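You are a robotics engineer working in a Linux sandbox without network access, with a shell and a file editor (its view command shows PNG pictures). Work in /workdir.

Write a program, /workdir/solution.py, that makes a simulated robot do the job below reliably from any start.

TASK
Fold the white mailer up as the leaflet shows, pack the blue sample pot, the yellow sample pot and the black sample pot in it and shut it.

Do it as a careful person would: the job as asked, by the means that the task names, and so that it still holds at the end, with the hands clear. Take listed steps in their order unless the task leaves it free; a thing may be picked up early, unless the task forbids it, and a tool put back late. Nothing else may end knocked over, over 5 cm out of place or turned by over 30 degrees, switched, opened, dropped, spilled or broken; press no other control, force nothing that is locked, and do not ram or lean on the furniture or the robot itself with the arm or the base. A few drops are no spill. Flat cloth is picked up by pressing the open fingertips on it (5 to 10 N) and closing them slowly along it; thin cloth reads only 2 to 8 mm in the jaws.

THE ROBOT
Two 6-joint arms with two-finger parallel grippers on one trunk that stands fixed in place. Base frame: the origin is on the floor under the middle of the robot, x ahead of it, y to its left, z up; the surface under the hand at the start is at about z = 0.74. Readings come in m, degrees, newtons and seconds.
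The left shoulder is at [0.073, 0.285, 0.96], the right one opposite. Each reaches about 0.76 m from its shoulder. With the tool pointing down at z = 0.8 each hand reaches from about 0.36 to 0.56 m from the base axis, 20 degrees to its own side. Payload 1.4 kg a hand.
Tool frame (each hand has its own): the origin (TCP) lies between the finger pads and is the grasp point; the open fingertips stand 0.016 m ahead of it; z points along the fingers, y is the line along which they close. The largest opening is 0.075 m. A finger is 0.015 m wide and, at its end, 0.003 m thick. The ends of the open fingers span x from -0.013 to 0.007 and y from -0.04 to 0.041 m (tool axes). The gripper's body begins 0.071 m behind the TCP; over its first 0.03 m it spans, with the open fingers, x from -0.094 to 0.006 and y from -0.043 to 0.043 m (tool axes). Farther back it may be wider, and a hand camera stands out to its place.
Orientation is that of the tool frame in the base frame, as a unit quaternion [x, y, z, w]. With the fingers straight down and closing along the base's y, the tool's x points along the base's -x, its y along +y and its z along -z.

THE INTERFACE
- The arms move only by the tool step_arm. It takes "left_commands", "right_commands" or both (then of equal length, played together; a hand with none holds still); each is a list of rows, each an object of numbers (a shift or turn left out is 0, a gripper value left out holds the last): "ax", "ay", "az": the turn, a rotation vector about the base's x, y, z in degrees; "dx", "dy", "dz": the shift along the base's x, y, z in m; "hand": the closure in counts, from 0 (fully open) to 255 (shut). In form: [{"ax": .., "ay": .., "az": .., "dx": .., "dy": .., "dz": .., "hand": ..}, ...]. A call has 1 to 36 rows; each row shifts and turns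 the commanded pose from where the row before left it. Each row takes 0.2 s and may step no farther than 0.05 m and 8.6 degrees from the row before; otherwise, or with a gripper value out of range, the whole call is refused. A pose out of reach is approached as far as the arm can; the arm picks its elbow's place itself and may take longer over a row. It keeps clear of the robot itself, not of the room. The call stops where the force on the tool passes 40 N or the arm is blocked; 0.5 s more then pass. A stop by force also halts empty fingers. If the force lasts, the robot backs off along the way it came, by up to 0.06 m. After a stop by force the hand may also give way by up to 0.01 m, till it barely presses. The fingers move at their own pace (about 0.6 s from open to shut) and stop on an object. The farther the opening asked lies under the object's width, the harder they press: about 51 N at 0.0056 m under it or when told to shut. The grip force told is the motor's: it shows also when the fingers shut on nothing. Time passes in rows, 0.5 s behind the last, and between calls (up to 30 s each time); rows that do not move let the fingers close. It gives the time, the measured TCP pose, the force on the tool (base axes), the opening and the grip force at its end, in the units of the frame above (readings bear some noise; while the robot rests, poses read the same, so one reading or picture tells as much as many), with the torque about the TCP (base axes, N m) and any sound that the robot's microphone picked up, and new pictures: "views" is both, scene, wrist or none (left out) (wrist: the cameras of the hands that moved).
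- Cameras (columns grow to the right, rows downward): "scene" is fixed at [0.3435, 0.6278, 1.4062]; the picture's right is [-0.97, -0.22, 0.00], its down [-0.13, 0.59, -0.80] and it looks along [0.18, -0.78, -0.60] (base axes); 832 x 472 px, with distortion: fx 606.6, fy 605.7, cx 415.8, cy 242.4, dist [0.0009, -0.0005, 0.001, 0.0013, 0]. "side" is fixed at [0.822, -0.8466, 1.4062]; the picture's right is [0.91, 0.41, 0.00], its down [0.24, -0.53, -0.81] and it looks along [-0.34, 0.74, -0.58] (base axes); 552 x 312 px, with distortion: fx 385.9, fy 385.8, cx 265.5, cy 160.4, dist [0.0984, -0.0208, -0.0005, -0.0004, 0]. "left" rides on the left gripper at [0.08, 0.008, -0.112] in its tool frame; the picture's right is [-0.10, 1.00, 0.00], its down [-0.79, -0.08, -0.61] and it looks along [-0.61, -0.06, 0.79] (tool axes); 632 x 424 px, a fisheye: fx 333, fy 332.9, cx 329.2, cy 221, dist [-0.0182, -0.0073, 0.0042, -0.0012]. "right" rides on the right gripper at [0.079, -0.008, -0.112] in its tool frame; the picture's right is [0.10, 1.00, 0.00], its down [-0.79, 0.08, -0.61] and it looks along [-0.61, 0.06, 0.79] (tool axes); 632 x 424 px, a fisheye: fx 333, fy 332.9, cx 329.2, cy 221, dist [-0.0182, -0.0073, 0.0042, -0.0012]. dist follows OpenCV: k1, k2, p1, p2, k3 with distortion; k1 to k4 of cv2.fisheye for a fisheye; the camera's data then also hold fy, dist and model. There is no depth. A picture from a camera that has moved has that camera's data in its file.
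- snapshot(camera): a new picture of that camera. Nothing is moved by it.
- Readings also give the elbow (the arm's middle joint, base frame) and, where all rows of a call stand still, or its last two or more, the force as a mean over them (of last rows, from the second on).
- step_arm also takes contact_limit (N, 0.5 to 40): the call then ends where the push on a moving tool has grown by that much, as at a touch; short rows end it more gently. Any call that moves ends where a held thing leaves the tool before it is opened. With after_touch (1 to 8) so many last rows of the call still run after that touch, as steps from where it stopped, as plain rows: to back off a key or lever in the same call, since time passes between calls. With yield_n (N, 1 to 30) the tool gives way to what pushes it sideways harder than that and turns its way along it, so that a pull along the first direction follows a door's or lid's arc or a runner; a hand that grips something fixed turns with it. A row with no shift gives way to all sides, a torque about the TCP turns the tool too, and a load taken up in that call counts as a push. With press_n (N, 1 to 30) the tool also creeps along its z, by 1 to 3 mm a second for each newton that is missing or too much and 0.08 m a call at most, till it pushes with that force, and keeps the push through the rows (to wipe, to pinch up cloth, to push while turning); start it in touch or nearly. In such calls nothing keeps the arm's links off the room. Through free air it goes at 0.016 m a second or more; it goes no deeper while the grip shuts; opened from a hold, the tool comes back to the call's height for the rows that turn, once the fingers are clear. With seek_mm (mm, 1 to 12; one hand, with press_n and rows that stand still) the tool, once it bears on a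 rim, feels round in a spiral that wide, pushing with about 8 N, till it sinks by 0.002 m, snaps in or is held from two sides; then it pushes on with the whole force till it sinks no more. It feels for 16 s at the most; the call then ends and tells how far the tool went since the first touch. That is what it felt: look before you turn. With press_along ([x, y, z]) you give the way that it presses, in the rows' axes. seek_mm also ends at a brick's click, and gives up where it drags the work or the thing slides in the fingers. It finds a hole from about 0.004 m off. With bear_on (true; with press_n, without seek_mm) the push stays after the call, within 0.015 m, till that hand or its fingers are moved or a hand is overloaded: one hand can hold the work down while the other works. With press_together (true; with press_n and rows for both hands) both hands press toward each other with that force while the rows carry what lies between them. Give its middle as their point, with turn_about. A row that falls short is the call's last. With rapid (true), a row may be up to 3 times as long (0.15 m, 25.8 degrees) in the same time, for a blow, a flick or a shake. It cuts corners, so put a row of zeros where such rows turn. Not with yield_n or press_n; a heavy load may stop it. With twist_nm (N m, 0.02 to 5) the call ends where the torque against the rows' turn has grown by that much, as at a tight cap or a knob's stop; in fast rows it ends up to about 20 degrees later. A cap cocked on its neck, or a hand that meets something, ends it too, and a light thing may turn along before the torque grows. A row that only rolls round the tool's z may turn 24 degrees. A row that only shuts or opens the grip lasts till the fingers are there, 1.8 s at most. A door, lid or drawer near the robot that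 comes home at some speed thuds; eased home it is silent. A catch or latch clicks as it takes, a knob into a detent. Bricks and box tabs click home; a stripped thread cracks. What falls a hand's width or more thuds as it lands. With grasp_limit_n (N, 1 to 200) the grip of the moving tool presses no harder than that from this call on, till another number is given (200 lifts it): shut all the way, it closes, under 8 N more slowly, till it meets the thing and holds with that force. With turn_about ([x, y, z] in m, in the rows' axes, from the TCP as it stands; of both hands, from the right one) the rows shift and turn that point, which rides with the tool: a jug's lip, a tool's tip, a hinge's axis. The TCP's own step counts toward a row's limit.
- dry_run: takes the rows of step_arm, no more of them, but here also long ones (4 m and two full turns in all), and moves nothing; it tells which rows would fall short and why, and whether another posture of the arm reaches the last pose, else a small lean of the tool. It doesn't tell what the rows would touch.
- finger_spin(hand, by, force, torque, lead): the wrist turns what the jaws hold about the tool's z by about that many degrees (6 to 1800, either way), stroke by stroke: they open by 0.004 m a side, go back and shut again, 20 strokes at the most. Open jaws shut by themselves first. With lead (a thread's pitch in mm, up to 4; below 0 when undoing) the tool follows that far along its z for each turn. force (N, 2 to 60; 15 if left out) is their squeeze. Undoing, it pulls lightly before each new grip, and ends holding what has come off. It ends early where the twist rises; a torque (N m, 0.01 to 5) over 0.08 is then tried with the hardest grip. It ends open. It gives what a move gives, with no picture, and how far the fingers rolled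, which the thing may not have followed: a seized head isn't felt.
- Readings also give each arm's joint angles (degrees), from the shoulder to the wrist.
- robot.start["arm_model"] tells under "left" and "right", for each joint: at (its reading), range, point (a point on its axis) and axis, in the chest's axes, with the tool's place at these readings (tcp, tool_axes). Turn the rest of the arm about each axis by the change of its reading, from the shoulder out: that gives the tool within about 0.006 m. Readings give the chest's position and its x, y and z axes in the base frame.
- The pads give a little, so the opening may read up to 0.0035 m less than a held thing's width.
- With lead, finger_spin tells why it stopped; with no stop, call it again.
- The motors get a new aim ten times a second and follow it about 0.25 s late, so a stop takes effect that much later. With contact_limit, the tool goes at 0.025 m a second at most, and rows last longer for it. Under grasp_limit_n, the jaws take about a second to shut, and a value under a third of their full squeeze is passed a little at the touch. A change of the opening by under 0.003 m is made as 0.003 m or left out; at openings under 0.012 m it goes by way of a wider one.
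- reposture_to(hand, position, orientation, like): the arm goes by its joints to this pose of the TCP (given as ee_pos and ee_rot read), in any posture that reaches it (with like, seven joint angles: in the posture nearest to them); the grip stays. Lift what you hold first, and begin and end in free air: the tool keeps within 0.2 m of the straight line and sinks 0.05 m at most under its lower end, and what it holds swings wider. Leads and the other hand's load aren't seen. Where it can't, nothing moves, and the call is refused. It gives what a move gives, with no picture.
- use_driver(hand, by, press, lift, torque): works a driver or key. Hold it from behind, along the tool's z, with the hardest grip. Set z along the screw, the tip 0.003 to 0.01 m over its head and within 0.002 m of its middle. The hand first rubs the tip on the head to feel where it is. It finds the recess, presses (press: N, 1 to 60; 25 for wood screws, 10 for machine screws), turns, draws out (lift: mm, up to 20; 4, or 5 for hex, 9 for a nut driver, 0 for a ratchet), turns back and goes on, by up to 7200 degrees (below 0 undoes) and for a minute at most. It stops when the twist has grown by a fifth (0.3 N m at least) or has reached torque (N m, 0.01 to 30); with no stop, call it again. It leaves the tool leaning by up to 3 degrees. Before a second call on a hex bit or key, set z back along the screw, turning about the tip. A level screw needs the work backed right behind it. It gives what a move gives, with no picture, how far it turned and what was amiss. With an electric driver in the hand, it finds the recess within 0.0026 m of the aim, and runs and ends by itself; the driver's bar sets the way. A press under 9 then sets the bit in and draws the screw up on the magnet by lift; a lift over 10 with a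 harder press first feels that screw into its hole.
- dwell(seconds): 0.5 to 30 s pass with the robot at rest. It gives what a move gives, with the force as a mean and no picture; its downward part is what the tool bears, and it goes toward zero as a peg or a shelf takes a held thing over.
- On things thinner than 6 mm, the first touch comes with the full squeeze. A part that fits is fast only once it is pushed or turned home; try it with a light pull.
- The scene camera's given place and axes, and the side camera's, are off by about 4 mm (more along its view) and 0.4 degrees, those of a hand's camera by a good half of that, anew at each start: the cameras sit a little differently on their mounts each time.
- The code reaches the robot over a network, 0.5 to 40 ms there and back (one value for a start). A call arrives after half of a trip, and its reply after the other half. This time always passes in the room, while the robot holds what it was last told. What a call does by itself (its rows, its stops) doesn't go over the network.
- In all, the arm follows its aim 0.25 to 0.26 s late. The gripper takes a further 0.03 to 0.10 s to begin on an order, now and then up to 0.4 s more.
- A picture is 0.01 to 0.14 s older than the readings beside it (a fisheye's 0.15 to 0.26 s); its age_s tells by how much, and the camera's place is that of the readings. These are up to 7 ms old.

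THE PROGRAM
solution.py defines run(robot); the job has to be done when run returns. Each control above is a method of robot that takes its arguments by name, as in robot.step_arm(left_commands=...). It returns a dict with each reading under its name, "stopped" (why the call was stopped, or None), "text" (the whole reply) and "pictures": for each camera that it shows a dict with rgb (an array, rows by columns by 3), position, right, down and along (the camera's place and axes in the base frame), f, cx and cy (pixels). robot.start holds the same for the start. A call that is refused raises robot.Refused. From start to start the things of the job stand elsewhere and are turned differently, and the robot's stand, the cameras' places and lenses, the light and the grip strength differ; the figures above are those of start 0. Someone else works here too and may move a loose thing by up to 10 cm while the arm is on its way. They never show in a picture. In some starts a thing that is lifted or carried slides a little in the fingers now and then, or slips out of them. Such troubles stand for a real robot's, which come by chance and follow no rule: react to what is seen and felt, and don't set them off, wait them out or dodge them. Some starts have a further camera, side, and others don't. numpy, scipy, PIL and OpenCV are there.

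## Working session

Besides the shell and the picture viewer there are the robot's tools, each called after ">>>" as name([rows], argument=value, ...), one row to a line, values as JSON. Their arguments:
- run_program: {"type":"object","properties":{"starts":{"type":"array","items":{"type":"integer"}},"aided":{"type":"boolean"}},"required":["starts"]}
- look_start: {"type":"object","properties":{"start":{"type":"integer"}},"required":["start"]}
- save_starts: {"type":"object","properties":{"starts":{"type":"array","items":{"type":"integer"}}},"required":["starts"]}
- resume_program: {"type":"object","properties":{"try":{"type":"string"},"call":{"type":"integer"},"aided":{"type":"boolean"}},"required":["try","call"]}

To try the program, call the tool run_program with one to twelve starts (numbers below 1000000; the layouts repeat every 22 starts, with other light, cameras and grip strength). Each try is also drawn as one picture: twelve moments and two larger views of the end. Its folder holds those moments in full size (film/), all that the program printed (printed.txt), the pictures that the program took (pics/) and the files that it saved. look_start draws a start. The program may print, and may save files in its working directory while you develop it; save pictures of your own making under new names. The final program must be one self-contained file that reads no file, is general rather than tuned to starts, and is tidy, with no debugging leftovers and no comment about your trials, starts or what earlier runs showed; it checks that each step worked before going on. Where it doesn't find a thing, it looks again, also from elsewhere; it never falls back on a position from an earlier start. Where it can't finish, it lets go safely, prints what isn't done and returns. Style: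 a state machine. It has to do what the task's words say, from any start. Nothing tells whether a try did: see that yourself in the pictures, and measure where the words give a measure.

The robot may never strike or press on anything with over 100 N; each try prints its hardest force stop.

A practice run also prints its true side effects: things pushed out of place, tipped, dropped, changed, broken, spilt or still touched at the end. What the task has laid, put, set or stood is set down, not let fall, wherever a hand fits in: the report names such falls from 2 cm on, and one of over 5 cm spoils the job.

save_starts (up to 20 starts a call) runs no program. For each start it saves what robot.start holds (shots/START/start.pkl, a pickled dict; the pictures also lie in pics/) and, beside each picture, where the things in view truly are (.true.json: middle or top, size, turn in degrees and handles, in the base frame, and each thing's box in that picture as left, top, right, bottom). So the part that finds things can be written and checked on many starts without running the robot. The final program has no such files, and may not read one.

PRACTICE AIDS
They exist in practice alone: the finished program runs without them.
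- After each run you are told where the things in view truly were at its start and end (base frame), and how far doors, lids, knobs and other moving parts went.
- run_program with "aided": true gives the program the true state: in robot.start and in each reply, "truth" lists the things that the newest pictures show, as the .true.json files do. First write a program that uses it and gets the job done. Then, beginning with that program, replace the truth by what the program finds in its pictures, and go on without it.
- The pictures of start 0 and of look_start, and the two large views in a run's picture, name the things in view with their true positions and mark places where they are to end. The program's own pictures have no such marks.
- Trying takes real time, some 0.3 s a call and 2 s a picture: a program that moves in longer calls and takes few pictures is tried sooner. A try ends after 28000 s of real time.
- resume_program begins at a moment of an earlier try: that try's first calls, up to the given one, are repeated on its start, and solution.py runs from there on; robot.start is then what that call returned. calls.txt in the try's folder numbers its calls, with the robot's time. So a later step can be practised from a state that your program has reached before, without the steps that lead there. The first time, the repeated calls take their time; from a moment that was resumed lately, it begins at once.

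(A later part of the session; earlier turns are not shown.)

```bash
cd /workdir; for s in 1 4 6 9; do echo "=== $s"; grep -v '^   #' runs/081_start$s/log.txt | grep -v '  cal ' | cut -c1-150; done
```

```text
=== 1
#0 t=0 real=0 == survey right
#2 t=1 real=5 == calibrate right
  gauge (0 -4)
#70 t=99 real=112 == clear_pots right
  #74 pots far 790.0 blue(557 366)err(1 -2) yellow(564 -137)err(-2 2) black(473 -195)err(-2 3)
#81 t=115 real=130 == clear_pots right
  #85 pots far 790.0 blue(557 366)err(1 -2) yellow(531 -421)err(-2 4) black(471 -195)err(-3 3)
#92 t=130 real=146 == clear_pots right
  #96 pots far 790.0 blue(557 366)err(1 -2) yellow(529 -421)err(-4 4) black(454 -461)err(-5 4)
#96 t=131 real=151 == turn_blank right
  #99 look (452 119 20) moved(0 0 -0) sup 0.94/2 err[-0.1 -0.1  0. ] 
#105 t=146 real=166 == turn_blank right
  #109 look (397 -35 69) moved(55 3 -21) sup 0.85/3 err[0.1 0.4 0.1] 
#115 t=161 real=183 == turn_blank right
  #118 look (394 -74 84) moved(16 6 -6) sup 0.85/2 err[-0.4 -0.7  0.2] 
#118 t=162 real=186 == raise_front_wall right
  #121 look (394 -73 85) moved(1 -0 0) sup 0.85/2 err[-1.6 -0.3 -0. ] fw 0/0
  #130 look (395 -77 85) moved(-4 -1 0) sup 0.86/2 err[-0.9  0.6  0.4] fw 1/1
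  #139 look (394 -79 85) moved(-2 1 -0) sup 0.88/2 err[-0.7 -0.7  0.4] fw 12/13
  #148 look (394 -79 85) moved(0 -0 0) sup 0.87/2 err[-1.2 -0.2  0.4] fw 19/20
  #160 look (399 -84 83) moved(-5 -5 -1) sup 0.79/2 err[ 0.4 -1.3  0.1] fw 83/84 rfe 0/-5
#160 t=243 real=281 == face_mailer right
  #168 look (398 -78 2) moved(18 -4 -1) sup 0.88/2 err[-0.7 -1.1  0.3] 
#168 t=260 real=303 == face_mailer right
#168 t=260 real=303 == fold_back_ear right
  #171 look (398 -77 2) moved(0 0 -0) sup 0.91/2 err[-1.  -1.5  0.3] rbe 2/1
  #179 look (399 -81 1) moved(0 -3 -1) sup 0.92/2 err[-0.1 -1.1  0.2] rbe 0/-0
  #187 look (398 -84 1) moved(-0 -4 -0) sup 0.92/2 err[ 0.3 -0.3  0.5] rbe 0/-0
  #195 look (397 -89 -0) moved(-1 -4 -1) sup 0.93/2 err[ 0.3 -0.8  0.5] rbe 0/0
  #203 look (397 -94 -1) moved(-1 -5 -1) sup 0.93/2 err[-0.1 -1.1  0.5] rbe 0/-0
  #211 look (397 -100 -1) moved(1 -6 -1) sup 0.93/2 err[ 0.6 -1.1  0.6] rbe 0/0
  #219 look (397 -105 -2) moved(-0 -5 -1) sup 0.93/2 err[ 0.8 -1.1  0.5] rbe 0/0
  #227 look (398 -112 -3) moved(1 -7 -1) sup 0.93/2 err[ 0.2 -0.2  0.5] rbe 0/0
fold_back_ear: the right back ear does not stay up
#233 t=382 real=429 == fold_back_ear right
  #236 look (398 -111 -3) moved(1 1 0) sup 0.94/2 err[-0.3 -0.8  0.2] rbe 1/0
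fold_back_ear: stopped in row 7 (right hand): the force on the tool passed its limit at 40 N (the readings are from after the stop); the commanded pos
#246 t=407 real=452 == fold_back_ear right
  #249 look (398 -109 -3) moved(0 2 0) sup 0.94/2 err[ 1.5 -1.   0.2] rbe 1/0
  #258 look (398 -105 -3) moved(-0 3 0) sup 0.94/2 err[ 0.7 -2.3  0.2] rbe 16/16
  #267 look (397 -104 -3) moved(-1 2 -0) sup 0.95/2 err[ 0.4 -2.   0.2] rbe 25/25
  #279 look (400 -103 -4) moved(3 1 -1) sup 0.92/2 err[ 0.7 -1.8  0.4] rbe 87/87
#279 t=475 real=536 == fold_front_ear right
#286 t=502 real=603 == fold_front_ear right
  #289 look (402 -100 -3) moved(2 3 1) sup 0.89/2 err[ 1.8 -2.8  0.2] rfe -1/86
  ORACLE ['rfe'] 
#289 t=504 real=612 == crease_side_flap right
#299 t=522 real=641 == crease_side_flap right
  #302 look (400 -96 -2) moved(-3 4 0) sup 0.87/2 err[ 3.1 -1.6  0.1] row 48/47 rwt 24/23
#302 t=525 real=647 == shift_mailer right
#305 t=532 real=655 == fold_back_ear left
  #308 look (391 81 -1) moved(11 -9 -1) sup 0.86/2 err[-0.2 -1.   0.2] lbe 1/1
  #317 look (391 82 -1) moved(0 1 -0) sup 0.93/2 err[-0.4  0.3  0.2] lbe 15/15
  #326 look (391 82 -0) moved(-0 -0 0) sup 0.93/2 err[-0.4 -0.6  0.2] lbe 24/24
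  #338 look (392 87 -0) moved(1 5 0) sup 0.84/2 err[-0.5 -1.4  0.3] lbe 89/89
#338 t=600 real=733 == fold_front_ear left
#345 t=626 real=784 == fold_front_ear left
  #348 look (395 88 -1) moved(3 1 -1) sup 0.76/2 err[-0.8 -1.6  0.1] lfe -2/89
  ORACLE ['lfe'] 
#348 t=628 real=791 == crease_side_flap left
#358 t=646 real=826 == crease_side_flap left
  #361 look (398 84 -2) moved(2 -3 -1) sup 0.77/2 err[-0.2  0.9  0.3] low 49/47 lwt 18/18
#361 t=648 real=832 == shift_mailer left
#364 t=655 real=841 == raise_back_wall right
  #367 look (386 6 0) moved(6 6 0) sup 0.82/2 err[0.8 0.2 0.2] bw -0/-0
#376 t=678 real=876 == roll_side right
  #380 look (390 10 -1) moved(4 4 -2) sup 0.65/3 err[ 0.9 -1.3 -0.1] row 42/44 rwt 22/21
#395 t=712 real=944 == roll_side left
  #399 look (383 16 1) moved(-7 6 2) sup 0.66/3 err[-0.4 -1.5  0.4] rfe 82/90 rwt 95/81 riw 94/99
  ORACLE ['rwt'] 
  #406 look (383 16 1) moved(-0 0 0) sup 0.59/3 err[-0.1 -0.7  0.4] low 39/39 lwt 16/17 rbe 84/90 riw 94/100
STUCK roll_side the tabs do not click
#445 t=789 real=1059 end
=== 4
#0 t=0 real=0 == survey right
#2 t=2 real=6 == calibrate right
  gauge (1 8)
#70 t=103 real=116 == clear_pots right
  #74 pots far 830.0 blue(577 378)err(-0 -2) yellow(456 -341)err(1 4) black(514 -252)err(-1 3)
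#81 t=116 real=133 == clear_pots right
  #85 pots far 830.0 blue(577 378)err(-0 -2) yellow(530 -417)err(1 3) black(514 -252)err(-1 3)
#92 t=131 real=148 == clear_pots right
  #96 pots far 830.0 blue(577 378)err(-0 -2) yellow(530 -417)err(2 4) black(447 -422)err(1 4)
#96 t=132 real=152 == turn_blank right
  #99 look (428 -12 -15) moved(0 1 0) sup 0.95/2 err[-0.1 -0.5 -0.1] 
#105 t=148 real=168 == turn_blank right
  #109 look (406 50 -69) moved(40 6 21) sup 0.90/3 err[-0.  -0.2  0.3] 
#115 t=163 real=186 == turn_blank right
  #118 look (395 75 -82) moved(15 -5 8) sup 0.88/2 err[ 1.3 -0.4 -0. ] 
#124 t=176 real=199 == turn_blank right
  #127 look (394 84 -88) moved(6 -6 2) sup 0.88/2 err[ 0.4 -0.5 -0.2] 
#127 t=178 real=203 == raise_front_wall left
  #130 look (394 83 -88) moved(1 0 -0) sup 0.88/2 err[-0.5 -0.5 -0.1] fw 0/0
  #139 look (393 86 -88) moved(-4 -1 -0) sup 0.91/2 err[0.1 0.3 0.1] fw 11/12
  #148 look (393 88 -88) moved(-2 0 -0) sup 0.91/2 err[-0.4  0.3  0.1] fw 18/18
  #160 look (402 95 -87) moved(-7 9 1) sup 0.72/2 err[ 0.5 -0.3 -0. ] fw 36/86 lfe 1/-11 rfe 0/-11
  ORACLE ['fw'] 
#160 t=244 real=282 == face_mailer left
  #168 look (389 75 -3) moved(9 1 -0) sup 0.82/2 err[-0.8 -1.1 -0.2] lfe 1/-8 rfe -0/-11
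#168 t=263 real=301 == face_mailer left
#168 t=263 real=301 == fold_back_ear left
  #171 look (390 74 -3) moved(1 -1 -0) sup 0.83/2 err[-1.5 -0.3 -0.1] lfe 1/-8 lbe 2/1 rfe -1/-11
  #180 look (389 77 -3) moved(-0 2 0) sup 0.92/2 err[-1.2  0.5 -0.2] lfe 1/-8 lbe 15/16 rfe -1/-11
  #189 look (389 77 -3) moved(-1 1 0) sup 0.92/2 err[-0.4 -0.1 -0.3] lfe 1/-8 lbe 24/24 rfe -1/-11
  #201 look (393 86 -3) moved(4 9 0) sup 0.81/2 err[-0.8  0.1  0.2] lfe 1/-8 lbe 87/88 rfe -1/-11
#201 t=331 real=374 == fold_front_ear left
#208 t=358 real=420 == fold_front_ear left
  #211 look (395 89 -3) moved(2 3 -0) sup 0.84/2 err[ 0.5  0.1 -0.2] lfe -2/88 rfe -1/-11
  ORACLE ['lfe'] 
#211 t=360 real=427 == crease_side_flap left
#221 t=378 real=461 == crease_side_flap left
  #224 look (397 85 -4) moved(2 -4 -1) sup 0.83/2 err[ 0.4 -0.   0.2] low 48/47 lwt 20/19 rfe -1/-11
#224 t=381 real=467 == shift_mailer left
#227 t=388 real=480 == fold_back_ear right
  #230 look (392 -77 1) moved(12 13 1) sup 0.81/2 err[-0.1 -0.4 -0.1] rfe -1/-11 rbe 1/1
  #239 look (392 -76 1) moved(0 1 0) sup 0.85/2 err[-1.1 -0.7 -0.1] rfe -1/-11 rbe 16/16
  #248 look (392 -76 1) moved(0 0 -0) sup 0.86/2 err[-1.5 -1.1 -0. ] rfe -1/-11 rbe 25/24
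  #260 look (392 -81 0) moved(-0 -5 -1) sup 0.81/2 err[-0.2 -0.7  0.4] rfe -1/-11 rbe 91/90
#260 t=456 real=568 == fold_front_ear right
#267 t=483 real=621 == fold_front_ear right
  #270 look (395 -86 0) moved(3 -5 0) sup 0.82/2 err[-0.2 -0.2  0.3] rfe -2/87
  ORACLE ['rfe'] 
#270 t=486 real=628 == crease_side_flap right
#280 t=504 real=660 == crease_side_flap right
  #283 look (395 -84 1) moved(0 1 0) sup 0.78/2 err[ 0.8 -0.4 -0. ] row 49/48 rwt 23/22
#283 t=506 real=667 == shift_mailer right
#286 t=513 real=676 == raise_back_wall left
  #289 look (383 -6 -1) moved(3 -6 -1) sup 0.76/2 err[-0.2 -1.5  0.2] bw -0/-0
#298 t=537 real=707 == roll_side left
  #302 look (390 -8 2) moved(7 -2 2) sup 0.56/3 err[0.3 0.1 0. ] low 37/36 lwt 18/19
#335 t=601 real=826 == roll_side right
  #343 look (381 -16 1) moved(-9 -8 -0) sup 0.56/3 err[-0.2  1.5  0.3] lwt 91/80 liw 90/99
  #350 look (380 -13 1) moved(-1 3 -0) sup 0.61/3 err[ 0.7 -0.4 -0.2] lwt 90/81 liw 90/100 row 38/37 rwt 21/22
#374 t=664 real=942 == pack_pots left
  #382 look (385 -15 1) moved(4 -2 -0) sup 0.57/3 err[-0.5  0.5 -0.3] lwt 94/80 liw 92/99 rfe 83/90 rwt 95/86
  ORACLE ['lwt'] 
  #394 pots far 830.0 blue(577 378)err(-0 -3) yellow(530 -419)err(2 1) black(446 -425)err(1 2)
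#402 t=700 real=998 == pack_pots left
  #406 look (384 -14 1) moved(-1 2 -0) sup 0.59/3 err[ 0.2 -1.2 -0.2] liw 90/99 rfe 82/90 rbe 84/90 rwt 94/86
  #418 pots far 830.0 yellow(530 -418)err(2 2) black(446 -424)err(1 3)
#426 t=728 real=1035 == pack_pots left
  #430 look (384 -14 1) moved(-0 -1 -0) sup 0.60/3 err[ 0.4 -0.7 -0.1] liw 89/99 rfe 82/90 rwt 93/86
  #442 pots far 830.0 black(446 -424)err(1 3)
#450 t=756 real=1071 == pack_pots left
  #454 look (384 -14 1) moved(0 -0 -0) sup 0.62/3 err[ 0.1 -0.3 -0. ] lwt 87/80 liw 86/99 rfe 82/90 rbe 84/90 rwt 93/86
  ORACLE ['liw'] 
  #458 pots far 830.0 black(359 -15)err(-1 -1)
pack_pots: the black pot is not in the jaws
#468 t=781 real=1103 == pack_pots left
  #472 look (437 24 -5) moved(53 38 -5) sup 0.67/3 err[0.4 1.1 0.4] lfe 84/90 lwt 90/80 rfe 82/90 rbe 84/90 rwt 93/86
  #484 pots far 830.0 black(407 31)err(-0 2)
pack_pots: the black pot is not in the jaws
#494 t=812 real=1141 == pack_pots left
  #498 look (490 1 -0) moved(55 -19 4) sup 0.60/3 err[ 0.1 -0.2  0.2] lwt 90/80 rfe 82/90 rwt 91/86
  #510 pots far 830.0 black(501 217)err(47 218)
pack_pots: the black pot is not where it was seen
#518 t=833 real=1168 == pack_pots left
  #522 look (490 2 -0) moved(0 1 0) sup 0.60/3 err[ 0.  -0.8  0.2] lwt 91/80 liw 94/99 rfe 82/90 rbe 84/90
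#522 t=835 real=1174 == fold_wings left
  #526 look (490 2 -0) moved(0 0 0) sup 0.60/3 err[-0.2 -1.1  0.2] l -0/0 lW 2/1 lwt 93/80 liw 92/99 rfe 82/90 rbe 83/90 rW 2/1 riw 99/93
  ORACLE ['lwt'] 
  ORACLE not found
  #561 look (490 2 -0) moved(0 0 0) sup 0.30/3 err[-5.2 -3.1 -1.9] liw 92/99 rfe 82/90 rbe 83/90 riw 99/93
  ORACLE [] pose
#561 t=911 real=1328 == tuck_in left
      true [ 1.   0.  -0.9] 0 {'l': 0, 'tf': 0, 'lW': 104, 'rW': 172}
      true [-45.7  46.4  13.1] 0 {'l': 0, 'tf': 0, 'lW': 104, 'rW': 172}
      true [-44.8  49.4  13.2] 1 {'l': 55, 'tf': 0, 'lW': 103, 'rW': 172}
      true [ 2.2 -0.4 -1.1] 1 {'l': 55, 'tf': 6, 'lW': 103, 'rW': 172}
      true [ 2.2 -0.4 -1. ] 0 {'l': 56, 'tf': 21, 'lW': 103, 'rW': 172}
      true [ 17.9 -13.   -3.1] 2 {'l': 63, 'tf': 23, 'lW': 103, 'rW': 172}
      true [-0.3  2.2 -1.1] 0 {'l': 59, 'tf': 7, 'lW': 103, 'rW': 172}
      true [-25.6  12.8   4.7] 0 {'l': 60, 'tf': 8, 'lW': 103, 'rW': 172}
      true [-39.6  18.9   6.7] 0 {'l': 69, 'tf': 8, 'lW': 103, 'rW': 172}
      true [-21.1  14.9   2.1] 0 {'l': 70, 'tf': 8, 'lW': 103, 'rW': 172}
#581 t=947 real=1387 == shut_lid left
      true [10.2 -2.1 -3.9] 0 {'l': 69, 'tf': 8, 'lW': 103, 'rW': 172}
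      true [  -9.8 -104.8  -12.8] 0 {'l': 65, 'tf': 8, 'lW': 103, 'rW': 164}
      true [  -9.8 -104.8  -12.8] 0 {'l': 65, 'tf': 8, 'lW': 103, 'rW': 164}
      true [ -10.1 -105.8  -12.9] 0 {'l': 65, 'tf': 8, 'lW': 103, 'rW': 164}
#590 t=965 real=1407 == check left
  #595 look (433 -43 3) moved(-11 -103 -14) sup 0.63/3 err[-0.7 -1.7  0. ] l 39/41 tf 86/8 liw 92/99 rfe 84/90
  ORACLE ['tf'] 
STUCK check the lid does not stay shut
#602 t=984 real=1426 end
=== 6
#0 t=0 real=0 == survey right
#2 t=2 real=7 == calibrate right
  gauge (1 -3)
#70 t=101 real=114 == clear_pots right
  #82 pots far 665.0 blue(326 285)err(1 -1) yellow(415 -279)err(0 1) black(347 -354)err(-1 8)
#89 t=123 real=146 == clear_pots right
  #101 pots far 665.0 blue(528 418)err(-1 -2) yellow(416 -278)err(1 1) black(347 -353)err(-1 9)
#108 t=144 real=172 == clear_pots right
  #120 pots far 665.0 blue(528 418)err(-1 -2) yellow(526 -420)err(-2 1) black(347 -353)err(-1 9)
#127 t=165 real=197 == clear_pots right
  #139 pots far 665.0 blue(528 418)err(-1 -2) yellow(526 -420)err(-2 2) black(524 -501)err(-6 5)
#139 t=172 real=214 == turn_blank right
  #142 look (449 -71 76) moved(-1 -0 -0) sup 0.91/2 err[0.8 0.  0. ] 
#147 t=187 real=230 == turn_blank right
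  #150 look (414 -83 86) moved(7 -14 -4) sup 0.88/2 err[1.2 0.9 0. ] 
#150 t=189 real=232 == raise_front_wall right
  #153 look (415 -82 86) moved(1 -0 0) sup 0.87/2 err[-0.   1.2 -0.1] fw 1/-0
  #162 look (413 -86 87) moved(-4 1 1) sup 0.93/2 err[ 0.3  0.7 -0. ] fw 10/10
  #171 look (413 -87 87) moved(-1 0 -0) sup 0.93/2 err[1.2 0.4 0. ] fw 17/17
  #180 look (413 -87 87) moved(-1 -0 0) sup 0.92/2 err[ 0.9  0.5 -0.1] fw 23/23
  #192 look (426 -93 85) moved(-4 -13 -2) sup 0.78/2 err[ 0.9  1.1 -0.1] fw 85/86 lfe 0/-11 rfe 0/-11
#192 t=271 real=333 == face_mailer right
  #200 look (363 -74 3) moved(13 1 -0) sup 0.81/2 err[-1.4  0.9  0.2] lfe -0/-11 rfe 0/-11
#200 t=288 real=348 == face_mailer right
#200 t=288 real=348 == fold_back_ear right
  #203 look (364 -73 3) moved(1 1 0) sup 0.85/2 err[-2.6  0.2  0.1] lfe -1/-11 rfe -0/-11 rbe 2/1
  #212 look (363 -74 3) moved(-1 -1 0) sup 0.92/2 err[-1.3  0.2  0.1] lfe -1/-11 rfe -0/-11 rbe 12/12
  #221 look (362 -74 3) moved(-1 -1 -0) sup 0.92/2 err[-0.7  0.8  0.2] lfe -1/-11 rfe -0/-11 rbe 20/20
  #233 look (368 -81 2) moved(6 -7 -1) sup 0.80/2 err[-1.6 -0.4  0.3] lfe -1/-11 rfe -1/-11 rbe 87/88
#233 t=355 real=425 == fold_front_ear right
#240 t=382 real=477 == fold_front_ear right
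  #243 look (371 -84 2) moved(2 -3 1) sup 0.85/2 err[-0.9  1.3 -0. ] lfe -1/-10 rfe -2/89
  ORACLE ['rfe'] 
#243 t=384 real=484 == crease_side_flap right
#253 t=402 real=519 == crease_side_flap right
  #256 look (372 -80 3) moved(2 4 1) sup 0.81/2 err[-1.4  0.6 -0. ] lfe -1/-10 row 47/47 rwt 19/18
#256 t=404 real=525 == shift_mailer right
#259 t=412 real=536 == fold_back_ear left
  #262 look (362 82 -0) moved(12 -8 -0) sup 0.75/2 err[-2.9  0.7  0.1] lfe -1/-10 lbe 1/1
  #271 look (362 81 -0) moved(-1 -0 0) sup 0.87/2 err[-2.1  1.2 -0.1] lfe -1/-10 lbe 14/14
  #280 look (361 80 -0) moved(-0 -1 -0) sup 0.87/2 err[-1.7  0.9 -0.1] lfe -1/-10 lbe 21/22
  #292 look (363 82 0) moved(2 2 0) sup 0.74/2 err[-1.7  2.3  0. ] lfe -1/-10 lbe 87/88
#292 t=477 real=623 == fold_front_ear left
#299 t=504 real=665 == fold_front_ear left
  #302 look (366 84 -1) moved(3 2 -1) sup 0.73/2 err[-1.3 -0.   0.1] lfe -1/87
  ORACLE ['lfe'] 
#302 t=506 real=671 == crease_side_flap left
#312 t=524 real=703 == crease_side_flap left
  #315 look (367 86 -2) moved(1 2 -0) sup 0.72/2 err[-1.3 -0.5 -0.2] low 49/47 lwt 22/22
#315 t=527 real=709 == shift_mailer left
#318 t=533 real=718 == raise_back_wall right
  #321 look (354 6 -0) moved(4 6 -0) sup 0.77/2 err[-1.9  1.2  0.2] bw -1/-0
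#330 t=557 real=749 == roll_side right
  #334 look (357 8 -2) moved(3 2 -2) sup 0.63/3 err[-0.  -0.  -0.4] row 44/44 rwt 24/17
STUCK roll_side the tabs do not click
#373 t=625 real=864 end
=== 9
#0 t=0 real=0 == survey right
#2 t=2 real=7 == calibrate right
  gauge (1 4)
#70 t=102 real=115 == clear_pots right
  #74 pots far 700.0 blue(371 312)err(2 -1) yellow(584 -256)err(-1 0) black(549 -372)err(-2 1)
#81 t=116 real=132 == clear_pots right
  #85 pots far 700.0 blue(529 417)err(4 -2) yellow(584 -256)err(-1 0) black(548 -372)err(-3 1)
clear_pots: the yellow pot is not in the jaws
#99 t=137 real=152 == clear_pots right
  #103 pots far 700.0 blue(529 417)err(5 -2) yellow(588 -256)err(3 0) black(552 -374)err(1 -0)
clear_pots: the yellow pot is not in the jaws
#117 t=156 real=170 == clear_pots right
  #121 pots far 700.0 blue(529 417)err(5 -3) yellow(587 -257)err(2 -2) black(550 -375)err(-0 -2)
clear_pots: the yellow pot is not in the jaws
#131 t=173 real=182 == clear_pots right
  #135 pots far 700.0 blue(529 417)err(5 -2) yellow(582 -257)err(-3 -1) black(546 -372)err(-4 1)
clear_pots: the yellow pot is not in the jaws
#145 t=190 real=196 == clear_pots right
  #149 pots far 700.0 blue(529 417)err(5 -2) yellow(584 -257)err(-1 -1) black(546 -373)err(-4 -0)
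clear_pots: the yellow pot is not in the jaws
#159 t=208 real=211 == clear_pots right
  #163 pots far 700.0 blue(528 420)err(4 0) yellow(584 -257)err(-0 -1) black(547 -374)err(-3 -0)
clear_pots: the yellow pot is not in the jaws
#173 t=225 real=225 == clear_pots right
  #177 pots far 700.0 blue(529 418)err(4 -1) yellow(584 -256)err(-1 -0) black(547 -373)err(-3 0)
clear_pots: the yellow pot is not in the jaws
STUCK clear_pots it kept failing
#193 t=248 real=246 end
```

```bash
cd /workdir; cat > dev/lg.sh <<'E'
#!/bin/bash
# lg.sh run/start from to
d=$(ls -d /workdir/runs/$(printf %03d ${1%/*})_start${1#*/} | tail -1)
awk -v a=$2 -v b=$3 '{ if (match($0,/#[0-9]+/) && RSTART<6) n=substr($0,RSTART+1,RLENGTH-1)+0; if (n>=a && n<=b) print }' $d/log.txt | cut -c1-${4:-190}
E
chmod +x dev/lg.sh; dev/lg.sh 81/9 85 92; dev/lg.sh 81/9 104 110; echo; dev/lg.sh 81/1 121 130; dev/lg.sh 81/1 171 187; dev/lg.sh 81/1 236 258; grep '  cal' runs/081_start*/log.txt
```

```text
  #85 pots far 700.0 blue(529 417)err(4 -2) yellow(584 -256)err(-1 0) black(548 -372)err(-3 1)
   #86 r(55 -261 66) e(-6 0 -6) F(-6 3 -1) w74.5
   #88 r(21 -241 77) e(2 -3 3) F(-8 5 -0) w74.5
   #90 r(72 -270 71) e(-13 4 -1) F(-2 1 -0) w74.5 ! right hand out of reach, approached as far as the arm can: row 3 (row 
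   #92 r(25 -242 6) e(-10 4 -1) F(-6 5 1) w74.5
   #104 r(52 -257 68) e(-12 6 -4) F(3 -3 0) w74.9
   #106 r(15 -236 73) e(-8 3 -0) F(-8 4 -1) w74.9
   #108 r(73 -267 69) e(-25 13 -3) F(-4 1 1) w74.9 ! right hand out of reach, approached as far as the arm can: row 3 (row 
   #110 r(13 -236 11) e(-20 9 4) F(-5 3 2) w74.9

  #121 look (394 -73 85) moved(1 -0 0) sup 0.85/2 err[-1.6 -0.3 -0. ] fw 0/0
   #122 r(-90 35 14) e(1 0 2) F(0 -1 3) w75.0
   #123 r(-93 36 -3) e(28 -17 34) F(3 2 22) w74.5
   #124 r(-94 36 -3) e(27 -17 34) F(1 1 23) w68.0
   #125 r(-91 36 7) e(11 -11 32) F(-4 0 20) w67.3
   #126 r(-77 35 12) e(-7 -6 41) F(-2 0 19) w40.6
   #127 r(-100 35 40) e(-2 -0 -4) F(-0 -0 -1) w74.6
   #128 l(138 94 188) e(-1 -4 -2) F(-1 -1 -0) w74.8
  #130 look (395 -77 85) moved(-4 -1 0) sup 0.86/2 err[-0.9  0.6  0.4] fw 1/1
  #171 look (398 -77 2) moved(0 0 -0) sup 0.91/2 err[-1.  -1.5  0.3] rbe 2/1
   #172 r(88 -117 19) e(-0 -1 7) F(1 -0 1) w68.6
   #173 r(87 -121 -2) e(23 16 61) F(2 4 19) w68.0
   #174 r(87 -132 -3) e(23 5 60) F(2 0 20) w39.5
   #175 r(87 -125 1) e(24 5 55) F(-5 -1 20) w25.3
   #176 r(88 -152 45) e(-0 -2 0) F(2 0 -2) w74.8
   #177 l(-81 152 190) e(-1 2 -0) F(-2 0 -0) w74.8
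  #179 look (399 -81 1) moved(0 -3 -1) sup 0.92/2 err[-0.1 -1.1  0.2] rbe 0/-0
   #180 r(89 -121 18) e(1 -5 6) F(-1 1 2) w67.8
   #181 r(88 -123 -2) e(23 15 60) F(-0 3 21) w67.3
   #182 r(87 -131 -3) e(23 6 59) F(1 0 20) w43.7
   #183 r(87 -128 5) e(24 2 58) F(2 -1 20) w43.5
   #184 r(86 -151 44) e(-2 -3 -2) F(0 -0 -0) w74.6
   #185 l(-81 152 190) e(0 2 0) F(-0 2 -1) w74.8
  #187 look (398 -84 1) moved(-0 -4 -0) sup 0.92/2 err[ 0.3 -0.3  0.5] rbe 0/-0
  #236 look (398 -111 -3) moved(1 1 0) sup 0.94/2 err[-0.3 -0.8  0.2] rbe 1/0
   #237 r(87 -119 18) e(-1 -4 6) F(0 0 1) w68.0
   #238 r(86 -122 -2) e(21 15 56) F(0 3 21) w67.5
   #239 r(86 -132 -3) e(20 6 55) F(1 0 21) w43.0
   #240 r(83 -132 4) e(20 -4 53) F(6 1 0) w38.5 ! stopped in row 7 (right hand): the force on the tool passed its limit 
fold_back_ear: stopped in row 7 (right hand): the force on the tool passed its limit at 40 N (the readings are from after the stop); the commanded pose is now the measured one
   #241 l(-106 169 238) e(-0 1 -5) F(-3 2 -3) w74.8
   #242 l(-106 169 238) e(0 0 0) F(1 -2 3) w74.8
   #243 l(-93 463 160) e(-2 -3 0) F(-5 -2 -2) w74.8
   #244 r(83 -128 57) e(2 -1 -6) F(-4 -2 -2) w64.5
   #245 r(84 -128 116) e(1 0 -7) F(-9 -3 -2) w64.5
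   #246 r(-54 -251 155) e(2 1 -5) F(5 -0 1) w75.0
#246 t=407 real=452 == fold_back_ear right
   #247 l(-93 143 192) e(-1 -0 2) F(-2 2 -0) w74.8 r(-76 -151 183) e(2 0 -6) F(-0 -0 0) w75.0
  #249 look (398 -109 -3) moved(0 2 0) sup 0.94/2 err[ 1.5 -1.   0.2] rbe 1/0
   #250 r(90 -114 13) e(2 2 1) F(-6 -2 3) w68.0
   #251 r(90 -115 -3) e(25 21 55) F(-3 2 22) w67.8
   #252 r(90 -115 -3) e(25 20 55) F(0 2 23) w66.1
   #253 r(90 -112 7) e(26 7 54) F(2 -0 22) w63.1
   #254 r(91 -109 16) e(24 -13 65) F(-5 -3 21) w53.6
   #255 r(91 -120 44) e(3 0 -1) F(-4 -1 -0) w74.6
   #256 l(-91 141 193) e(1 -1 2) F(2 -3 1) w74.8
  #258 look (398 -105 -3) moved(-0 3 0) sup 0.94/2 err[ 0.7 -2.3  0.2] rbe 16/16
runs/081_start1/log.txt:  cal 9/1.9 1/0.5 2/0.2 4/0.4 1/0.1 3/0.2 1/0.2 3/0.2 1/0.1 1/0.4 1/0.1 1/0.1 1/0.3 2/0.1 1/0.1 1/0.2 11/2.3 3/0.4 0/0.2 1/0.2 3/0.3 1/0.2 1/0.2 1/0.2 1/0.1 2/0.4 1/0.1 1/0.1 1/0.1
runs/081_start4/log.txt:  cal 6/2.0 2/0.4 1/0.2 2/0.5 3/0.3 1/0.2 1/0.1 3/0.2 2/0.3 1/0.1 0/0.3 1/0.1 1/0.1 0/0.1 0/0.2 1/0.2 5/2.0 3/0.7 1/0.4 6/0.6 2/0.3 2/0.2 2/0.3 4/0.2 1/0.2 2/0.2 1/0.3 1/0.1 0/0.3 0/0.1 1/0.1 1/0.1
runs/081_start6/log.txt:  cal 13/4.1 6/1.1 3/0.3 3/0.6 3/0.2 3/0.2 2/0.2 3/0.3 1/0.1 1/0.1 2/0.0 1/0.0 1/0.2 2/0.1 1/0.1 1/0.1 5/1.1 3/0.3 1/0.1 5/0.5 2/0.2 3/0.3 1/0.2 2/0.4 2/0.2 3/0.1 1/0.2 0/0.2 2/0.1 2/0.2 1/0.1 1/0.1
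runs/081_start9/log.txt:  cal 3/2.3 3/0.3 2/0.3 3/0.5 1/0.1 3/0.4 3/0.5 1/0.2 1/0.2 1/0.1 10/7.2 3/0.4 2/0.1 6/0.7 4/0.1 7/0.3 1/0.3 3/0.5 2/0.2 1/0.1 2/0.2 1/0.3 1/0.2 1/0.1 1/0.2 1/0.1
```

```bash
cd /workdir; grep -h 'out of reach' runs/081_start*/log.txt | cut -c1-150; dev/lg.sh 81/1 380 395 130; dev/lg.sh 81/1 399 428 130; dev/lg.sh 81/4 302 335 130;  dev/lg.sh 81/6 334 352 130
```

```text
   #154 r(-16 30 28) e(4 -13 33) F(-11 5 14) w2.7 ! right hand out of reach, approached as far as the arm can: row 14 (row
   #578 l(-49 -22 95) e(74 -7 76) F(9 3 11) w0.0 r(-39 -21 84) e(-12 4 10) F(-4 -4 1) w7.4 ! left hand out of reach, approached as far as the arm can:
   #368 l(-16 83 59) e(-2 -1 -11) F(3 -2 -3) w28.1 ! left hand out of reach, approached as far as the arm can: row 6 (row 6
   #90 r(72 -270 71) e(-13 4 -1) F(-2 1 -0) w74.5 ! right hand out of reach, approached as far as the arm can: row 3 (row 
   #108 r(73 -267 69) e(-25 13 -3) F(-4 1 1) w74.9 ! right hand out of reach, approached as far as the arm can: row 3 (row 
  #380 look (390 10 -1) moved(4 4 -2) sup 0.65/3 err[ 0.9 -1.3 -0.1] row 42/44 rwt 22/21
   #381 r(-21 -177 60) e(3 1 -2) F(-1 -1 2) w0.0
   #382 r(-25 -74 92) e(1 -4 -6) F(4 1 -1) w0.0
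   #383 r(-22 -81 40) e(8 15 7) F(0 0 3) w44.4
   #384 r(-21 -77 6) e(10 9 6) F(-3 -1 4) w37.7
   #385 r(-19 -84 5) e(5 4 -14) F(0 -0 -1) w15.7 ! stopped in row 5 (right hand): the held thing left the tool; the comma
   #386 l(23 84 27) e(42 -23 41) F(-3 2 16) w2.1 r(-23 -85 11) e(1 2 -6) F(1 2 -4) w15.3
   #387 r(-24 -88 13) e(-0 0 -5) F(2 2 -0) w9.0
   #388 r(-25 -88 9) e(14 12 14) F(1 1 5) w9.0
   #389 r(-24 -89 10) e(0 1 -2) F(1 0 0) w9.0
   #390 r(-27 -92 87) e(-3 -2 -3) F(1 0 -2) w25.9
   #391 r(-25 -89 75) e(-1 -1 2) F(2 2 1) w0.0
   #392 r(-28 -90 64) e(28 20 36) F(0 -0 16) w0.0 ! heard: click, click
   #393 r(-26 -89 97) e(-2 -1 -3) F(-2 -2 -0) w0.0
   #394 r(-52 -373 158) e(-1 -2 -2) F(-1 0 -1) w75.0
   #395 l(-30 82 76) e(-3 -1 -5) F(2 -2 -2) w28.1
#395 t=712 real=944 == roll_side left
  #399 look (383 16 1) moved(-7 6 2) sup 0.66/3 err[-0.4 -1.5  0.4] rfe 82/90 rwt 95/81 riw 94/99
  ORACLE ['rwt'] 
   #400 r(22 -91 29) e(-3 -1 1) F(-6 -3 3) w35.0
   #401 r(23 -90 29) e(-2 -0 1) F(-0 -0 -0) w8.8
   #402 r(21 -90 26) e(31 20 37) F(-3 -0 15) w8.8
   #403 l(-87 146 185) e(-2 -1 -4) F(2 -1 1) w74.8
  #406 look (383 16 1) moved(-0 0 0) sup 0.59/3 err[-0.1 -0.7  0.4] low 39/39 lwt 16/17 rbe 84/90 riw 94/100
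   #407 l(-26 177 60) e(-2 0 -2) F(-1 2 3) w0.0
   #408 l(-30 76 92) e(-4 6 -5) F(-3 4 -1) w0.0
   #409 l(-28 83 36) e(2 -11 3) F(-2 1 3) w44.2
   #410 l(-28 76 4) e(3 -8 3) F(0 -1 3) w37.4
   #411 l(-28 86 7) e(-4 -1 -11) F(0 0 1) w16.7 ! stopped in row 5 (left hand): the held thing left the tool; the comman
   #412 l(-25 88 17) e(-1 0 -1) F(1 -1 0) w16.5 r(22 -87 26) e(32 23 36) F(-1 -1 16) w8.8
   #413 l(-26 89 16) e(-2 1 -1) F(-1 2 -0) w10.6
   #414 l(-27 88 14) e(12 -10 17) F(-4 4 10) w10.6
   #415 l(-25 89 15) e(-1 -0 3) F(1 -2 -1) w10.5
   #416 l(-26 90 87) e(-1 0 -3) F(-0 -1 -4) w26.5
   #417 l(-22 89 76) e(1 1 4) F(-3 3 0) w0.0
   #418 l(-25 88 65) e(31 -20 33) F(1 1 17) w0.0
   #419 l(-26 89 99) e(-2 1 -1) F(-1 1 -4) w0.0
   #420 l(-23 85 21) e(1 -0 3) F(-3 3 2) w40.0
   #421 l(-24 88 19) e(-0 -1 1) F(0 -0 0) w16.0
   #422 l(-25 89 19) e(-1 0 1) F(-1 0 2) w10.6
   #423 l(-25 88 14) e(13 -10 17) F(1 -1 8) w10.9
   #424 l(-24 90 15) e(0 0 3) F(-2 2 2) w10.6
   #425 l(-25 91 87) e(-1 1 -3) F(-1 0 -3) w25.8
   #426 l(-24 88 76) e(0 0 4) F(-0 0 2) w0.0
   #427 l(-27 89 65) e(29 -19 33) F(-2 1 16) w0.0
   #428 l(-23 89 98) e(1 0 -2) F(-1 1 -2) w0.0
  #302 look (390 -8 2) moved(7 -2 2) sup 0.56/3 err[0.3 0.1 0. ] low 37/36 lwt 18/19
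   #303 l(-22 180 63) e(2 2 1) F(-0 3 3) w0.0
   #304 l(-24 76 94) e(0 5 -4) F(-2 2 -3) w0.0
   #305 l(-21 83 44) e(9 -13 11) F(-0 -0 4) w44.4
   #306 l(-21 79 7) e(10 -7 7) F(-0 0 2) w37.4
   #307 l(-19 83 11) e(5 -5 -7) F(-1 -1 -1) w17.4 ! stopped in row 5 (left hand): the held thing left the tool; the comman
   #308 l(-22 85 14) e(2 -3 -4) F(2 -3 -3) w15.9 r(25 -83 29) e(48 25 44) F(-3 -2 15) w2.2
   #309 l(-22 85 14) e(2 -3 -4) F(1 -1 -0) w15.9
   #310 l(-24 87 8) e(14 -13 12) F(2 -1 6) w12.9
   #311 l(-24 86 9) e(0 -3 -3) F(-0 1 -0) w12.6
   #312 l(-28 92 86) e(-4 2 -4) F(1 -2 -3) w26.3
   #313 l(-27 89 74) e(-3 1 2) F(1 1 2) w0.0
   #314 l(-28 93 63) e(27 -18 34) F(-4 3 17) w0.0
   #315 l(-26 92 97) e(-2 3 -3) F(2 -1 -1) w0.0
   #316 l(-25 88 20) e(-1 3 2) F(-0 0 2) w40.0
   #317 l(-24 89 19) e(-0 -0 1) F(0 -1 0) w15.9
   #318 l(-24 88 19) e(0 -1 1) F(0 -1 0) w12.6
   #319 l(-24 88 10) e(14 -12 15) F(-0 1 6) w12.6
   #320 l(-24 89 11) e(0 -1 -1) F(-1 1 -1) w8.9
   #321 l(-27 91 86) e(-3 1 -4) F(-1 0 -2) w25.5
   #322 l(-26 90 73) e(-2 2 1) F(-2 1 2) w0.0
   #323 l(-28 92 64) e(28 -18 34) F(1 -1 17) w0.0
   #324 l(-28 91 98) e(-4 3 -2) F(0 2 -1) w0.0
   #325 l(-26 87 20) e(-2 2 2) F(0 0 2) w40.0
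   #326 l(-28 90 17) e(-3 1 -1) F(0 -1 -1) w15.9
   #327 l(-27 89 17) e(-3 0 -1) F(1 -1 0) w9.2
   #328 l(-27 90 14) e(12 -10 19) F(-1 -1 9) w9.6
   #329 l(-26 89 15) e(-2 -0 3) F(2 -2 -0) w9.2
   #330 l(-29 91 86) e(-4 1 -4) F(-1 0 -3) w26.3
   #331 l(-28 90 73) e(-4 2 1) F(-5 3 0) w0.0
   #332 l(-29 92 64) e(27 -19 34) F(1 0 16) w0.0 ! heard: click, click
   #333 l(-27 92 97) e(-3 4 -3) F(-0 -0 -2) w0.0
   #334 l(-52 373 159) e(-3 2 -1) F(-3 -1 -2) w74.7
   #335 r(-31 -82 77) e(-5 1 -5) F(5 2 -3) w28.1
#335 t=601 real=826 == roll_side right
  #334 look (357 8 -2) moved(3 2 -2) sup 0.63/3 err[-0.  -0.  -0.4] row 44/44 rwt 24/17
   #335 r(-22 -180 68) e(1 -2 5) F(1 -2 2) w0.0
   #336 r(-25 -75 99) e(-0 -5 1) F(1 -1 -1) w0.0
   #337 r(-23 -81 50) e(7 14 16) F(-2 0 5) w44.2
   #338 r(-23 -75 12) e(7 10 10) F(-0 -1 3) w37.3
   #339 r(-23 -83 16) e(1 5 -2) F(-1 -1 1) w15.8 ! stopped in row 6 (right hand): the held thing left the tool; the comma
   #340 l(25 84 28) e(41 -24 40) F(-4 1 16) w2.0 r(-23 -85 15) e(1 2 -2) F(1 2 -3) w15.8
   #341 r(-23 -85 15) e(1 2 -3) F(2 2 0) w15.8
   #342 r(-23 -86 12) e(14 14 14) F(-5 -1 8) w15.8
   #343 r(-23 -85 13) e(1 4 1) F(3 3 1) w15.8
   #344 r(-28 -92 87) e(-4 -2 -3) F(-0 -1 -2) w25.7
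   #345 r(-26 -90 74) e(-2 -1 2) F(0 2 2) w0.0
   #346 r(-28 -90 64) e(25 21 30) F(0 -1 17) w0.0
   #347 r(-25 -92 97) e(-1 -3 -3) F(-2 1 -3) w0.0
   #348 r(-25 -104 26) e(-2 -18 8) F(2 0 2) w40.3
   #349 r(-24 -94 18) e(0 -5 -0) F(1 1 1) w16.2
   #350 r(-22 -89 19) e(2 0 1) F(2 0 0) w2.6
   #351 r(-19 -89 13) e(17 11 15) F(-2 -3 8) w2.6
   #352 r(-20 -88 14) e(4 1 2) F(-1 1 0) w2.6
```

```bash
cd /workdir; grep -n -i 'def roll' -A48 dev/prim.py | cut -c1-220 | head -120
```

```text
151:def roll(b,h,B,X=-24,pitch=20,look='side',r=35):
152-    m=M[h]; P=Plane(B,(X,93.2*m),(0,m),0,pitch)
153-    def show(): w=width(b,h); print(P.inv(b.pose(h),-1,w),P.inv(b.pose(h),1,w)[:2],b.force(h),round(w,1),end=''); b.angles(look)
154-    def W(phi,wt,iw,r,lean,w,N): return P.load(b,h,link2(phi,wt,iw,r,4 if not w else 1.5),lean,N*e2(phi+wt+iw+90),-1,w,G(w))
155-    b.one(h,[P.at((185,130),35,-1,0,255),W(28,25,0,r,40,0,0)],quiet=True)
156-    b.one(h,[W(*a) for a in((45,28,0,r,40,0,0),(65,32,2,r,35,0,0),(88,40,4,r,30,0,1))],step=.012,quiet=True)
157-    b.one(h,[W(*a) for a in((90,58,8,r,12,40,1.5),(90,88,10,r,0,64,2),(90,95,25,r,0,60,3),(90,95,42,r,0,44,2))],step=.006,turn=4,quiet=True); show()
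158-    b.one(h,[P.load(b,h,(8,z),0,(0,-3),1,w,G(w)) for z,w in((24,40),(7,38))],step=.006,quiet=True); show(); n=b.v.get('clicks',0)
159-    b.one(h,[P.at((u,z),0,1,w,G(w)) for u,z,w in((4,8,30),(2,9,24),(1.5,10,18),(1.5,10,12),(1.5,10,7))]+[(None,)],step=.006,grasp_limit_n=200); show()
160-    b.one(h,[P.at((-3.4,14),0,g=G(26)),(None,)],quiet=True); b.one(h,[P.at((-3.4,100),0)],quiet=True); show()
161-    seat(b,h,B,look=look)
162-def seat(b,h,B,X=-20,N=14,pitch=16,look='side'):
163-    m=M[h]; P=Plane(B,(X,93.2*m),(0,m),0,pitch)
164-    b.one(h,[P.at((-5,85),0,g=255),(None,),P.at((-5,72),0)],quiet=True); b.one(h,[P.at((-5,66),0),P.load(b,h,(-5,66),0,(0,-N))],step=.005); b.angles(look)
165-    b.one(h,[P.at((-5,66),0),P.at((-5,100),0)],quiet=True); b.angles(look)
166-def drag_down(b,h,P,look,S=12,N=22,Z=14):
167-    grip(b,h,S); b.one(h,[P.load(b,h,(-3.4,Z),0,(0,-N))],step=.006); b.angles(look)
168-    b.one(h,[P.at((-3.4,10),0)],quiet=True); b.one(h,[P.at((-3.4,14),0,g=G(26)),(None,),P.at((-3.4,100),0)],grasp_limit_n=200,quiet=True); b.angles(look)
169-def wedge(b,h,B,X=-24,pitch=18,lean=12,w=20,look='side'):
170-    m=M[h]; P=Plane(B,(X,93.2*m),(0,m),0,pitch); t=np.tan(np.radians(lean))
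171-    at=lambda Z,out=0,g=None:P.at((1.5+(65-Z)*t+out,Z),-lean,1,w,g)
172-    b.one(h,[at(95,9,G(w)),at(75,7),at(52,3)],quiet=True); n=b.v['clicks']
173-    for Z in(36,28,22,16,10):
174-        b.one(h,[at(Z)],step=.003,grasp_limit_n=8); b.angles(look)
175-    b.one(h,[at(14,0,G(30)),(None,),at(60,4),at(100,10)],grasp_limit_n=200,quiet=True); b.angles(look)
176-
177-class Lid(Box):
178-    "the box's frame, turned with the lid from upright down to phi"
179-    def __init__(s,B,phi): c=np.array([61.5,0,64.5])/1000; Q=ry(phi-90); s.p=B.p+B.R@(c-Q@c); s.R=B.R@Q
180-def wingpt(h,th,r,n=0): return np.array([61.5,82*M[h]])+(r*e2(90+th)+n*e2(th))*[1,M[h]]
181-def wing_grip(L,h,th,r,g=None,s=66,pitch=66): return L.at(*wingpt(h,th,r),64.5+s+max(r-32,0)/np.tan(np.radians(pitch)),tool(-M[h]*(90-th),pitch),(-1.5,0,17),g)
182-def clamp(L,h,X,Y,w,g=None,s=68,pitch=72):
183-    "front fingertip at X, Y"
184-    R=tool(-M[h]*90,pitch); return L.at(X,Y*M[h],64.5+s,R,(-1.5,M[h]*w/2*FS,17),g)
185-FS=np.sign(tool(-90,72)[:,1]@[-1,0,0])
186-def pack(b,h,p,B,X,Y):
187-    R=tool(azim(h,p),15); z=lambda p,Z:np.r_[p[:2],.74+Z/1000]; R2=tool(-90*M[h],15); w=lambda Z,g=None:B.at(X,Y,Z,R2,(-1.5,0,17),g)
188-    b.one(h,[at(z(p,70),R,0),at(z(p,7),R)+(.012,)],quiet=True); b.one(h,[(None,None,255)]*2,grasp_limit_n=20)
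189-    via=B.at(-30,230*M[h],100,R2,(-1.5,0,17))
190-    b.one(h,[at(z(p,70),R),via,w(95)],quiet=True); b.one(h,[w(45),w(9.5)+(.008,)]); b.one(h,[(None,None,G(52))]*2+[w(95),via],grasp_limit_n=200,quiet=True)
191-def hold_lid(b,h,B):
192-    b.one(h,[clamp(B,h,61.5-15,175,30,G(30),s=90),clamp(B,h,61.5-15,145,30),clamp(B,h,61.5-15,64,30)+(.02,)],quiet=True); grip(b,h,30); print('held',width(b,h))
193-def crease_wing(b,h,B,to=108,look='side'):
194-    b.one(h,[wing_grip(B,h,0,100,G(28)),wing_grip(B,h,0,32)+(.02,)],quiet=True); grip(b,h,20)
195-    b.one(h,[wing_grip(B,h,a,32) for a in np.linspace(0,to,9)[1:]],turn=6); b.angles(look)
196-    b.one(h,[wing_grip(B,h,a,32) for a in np.linspace(to,56,4)[1:]]+[wing_grip(B,h,56,32,G(24)),(None,),wing_grip(B,h,56,90)],grasp_limit_n=200,quiet=True); b.angles(look)
197-def flatten_wing(b,h,B,look='side',r=38):
198-    def w(th,W,N,n=1.5):
199-        X,Y=wingpt(h,th,r,n); f=-N*np.r_[e2(th)*[1,M[h]],0]
```

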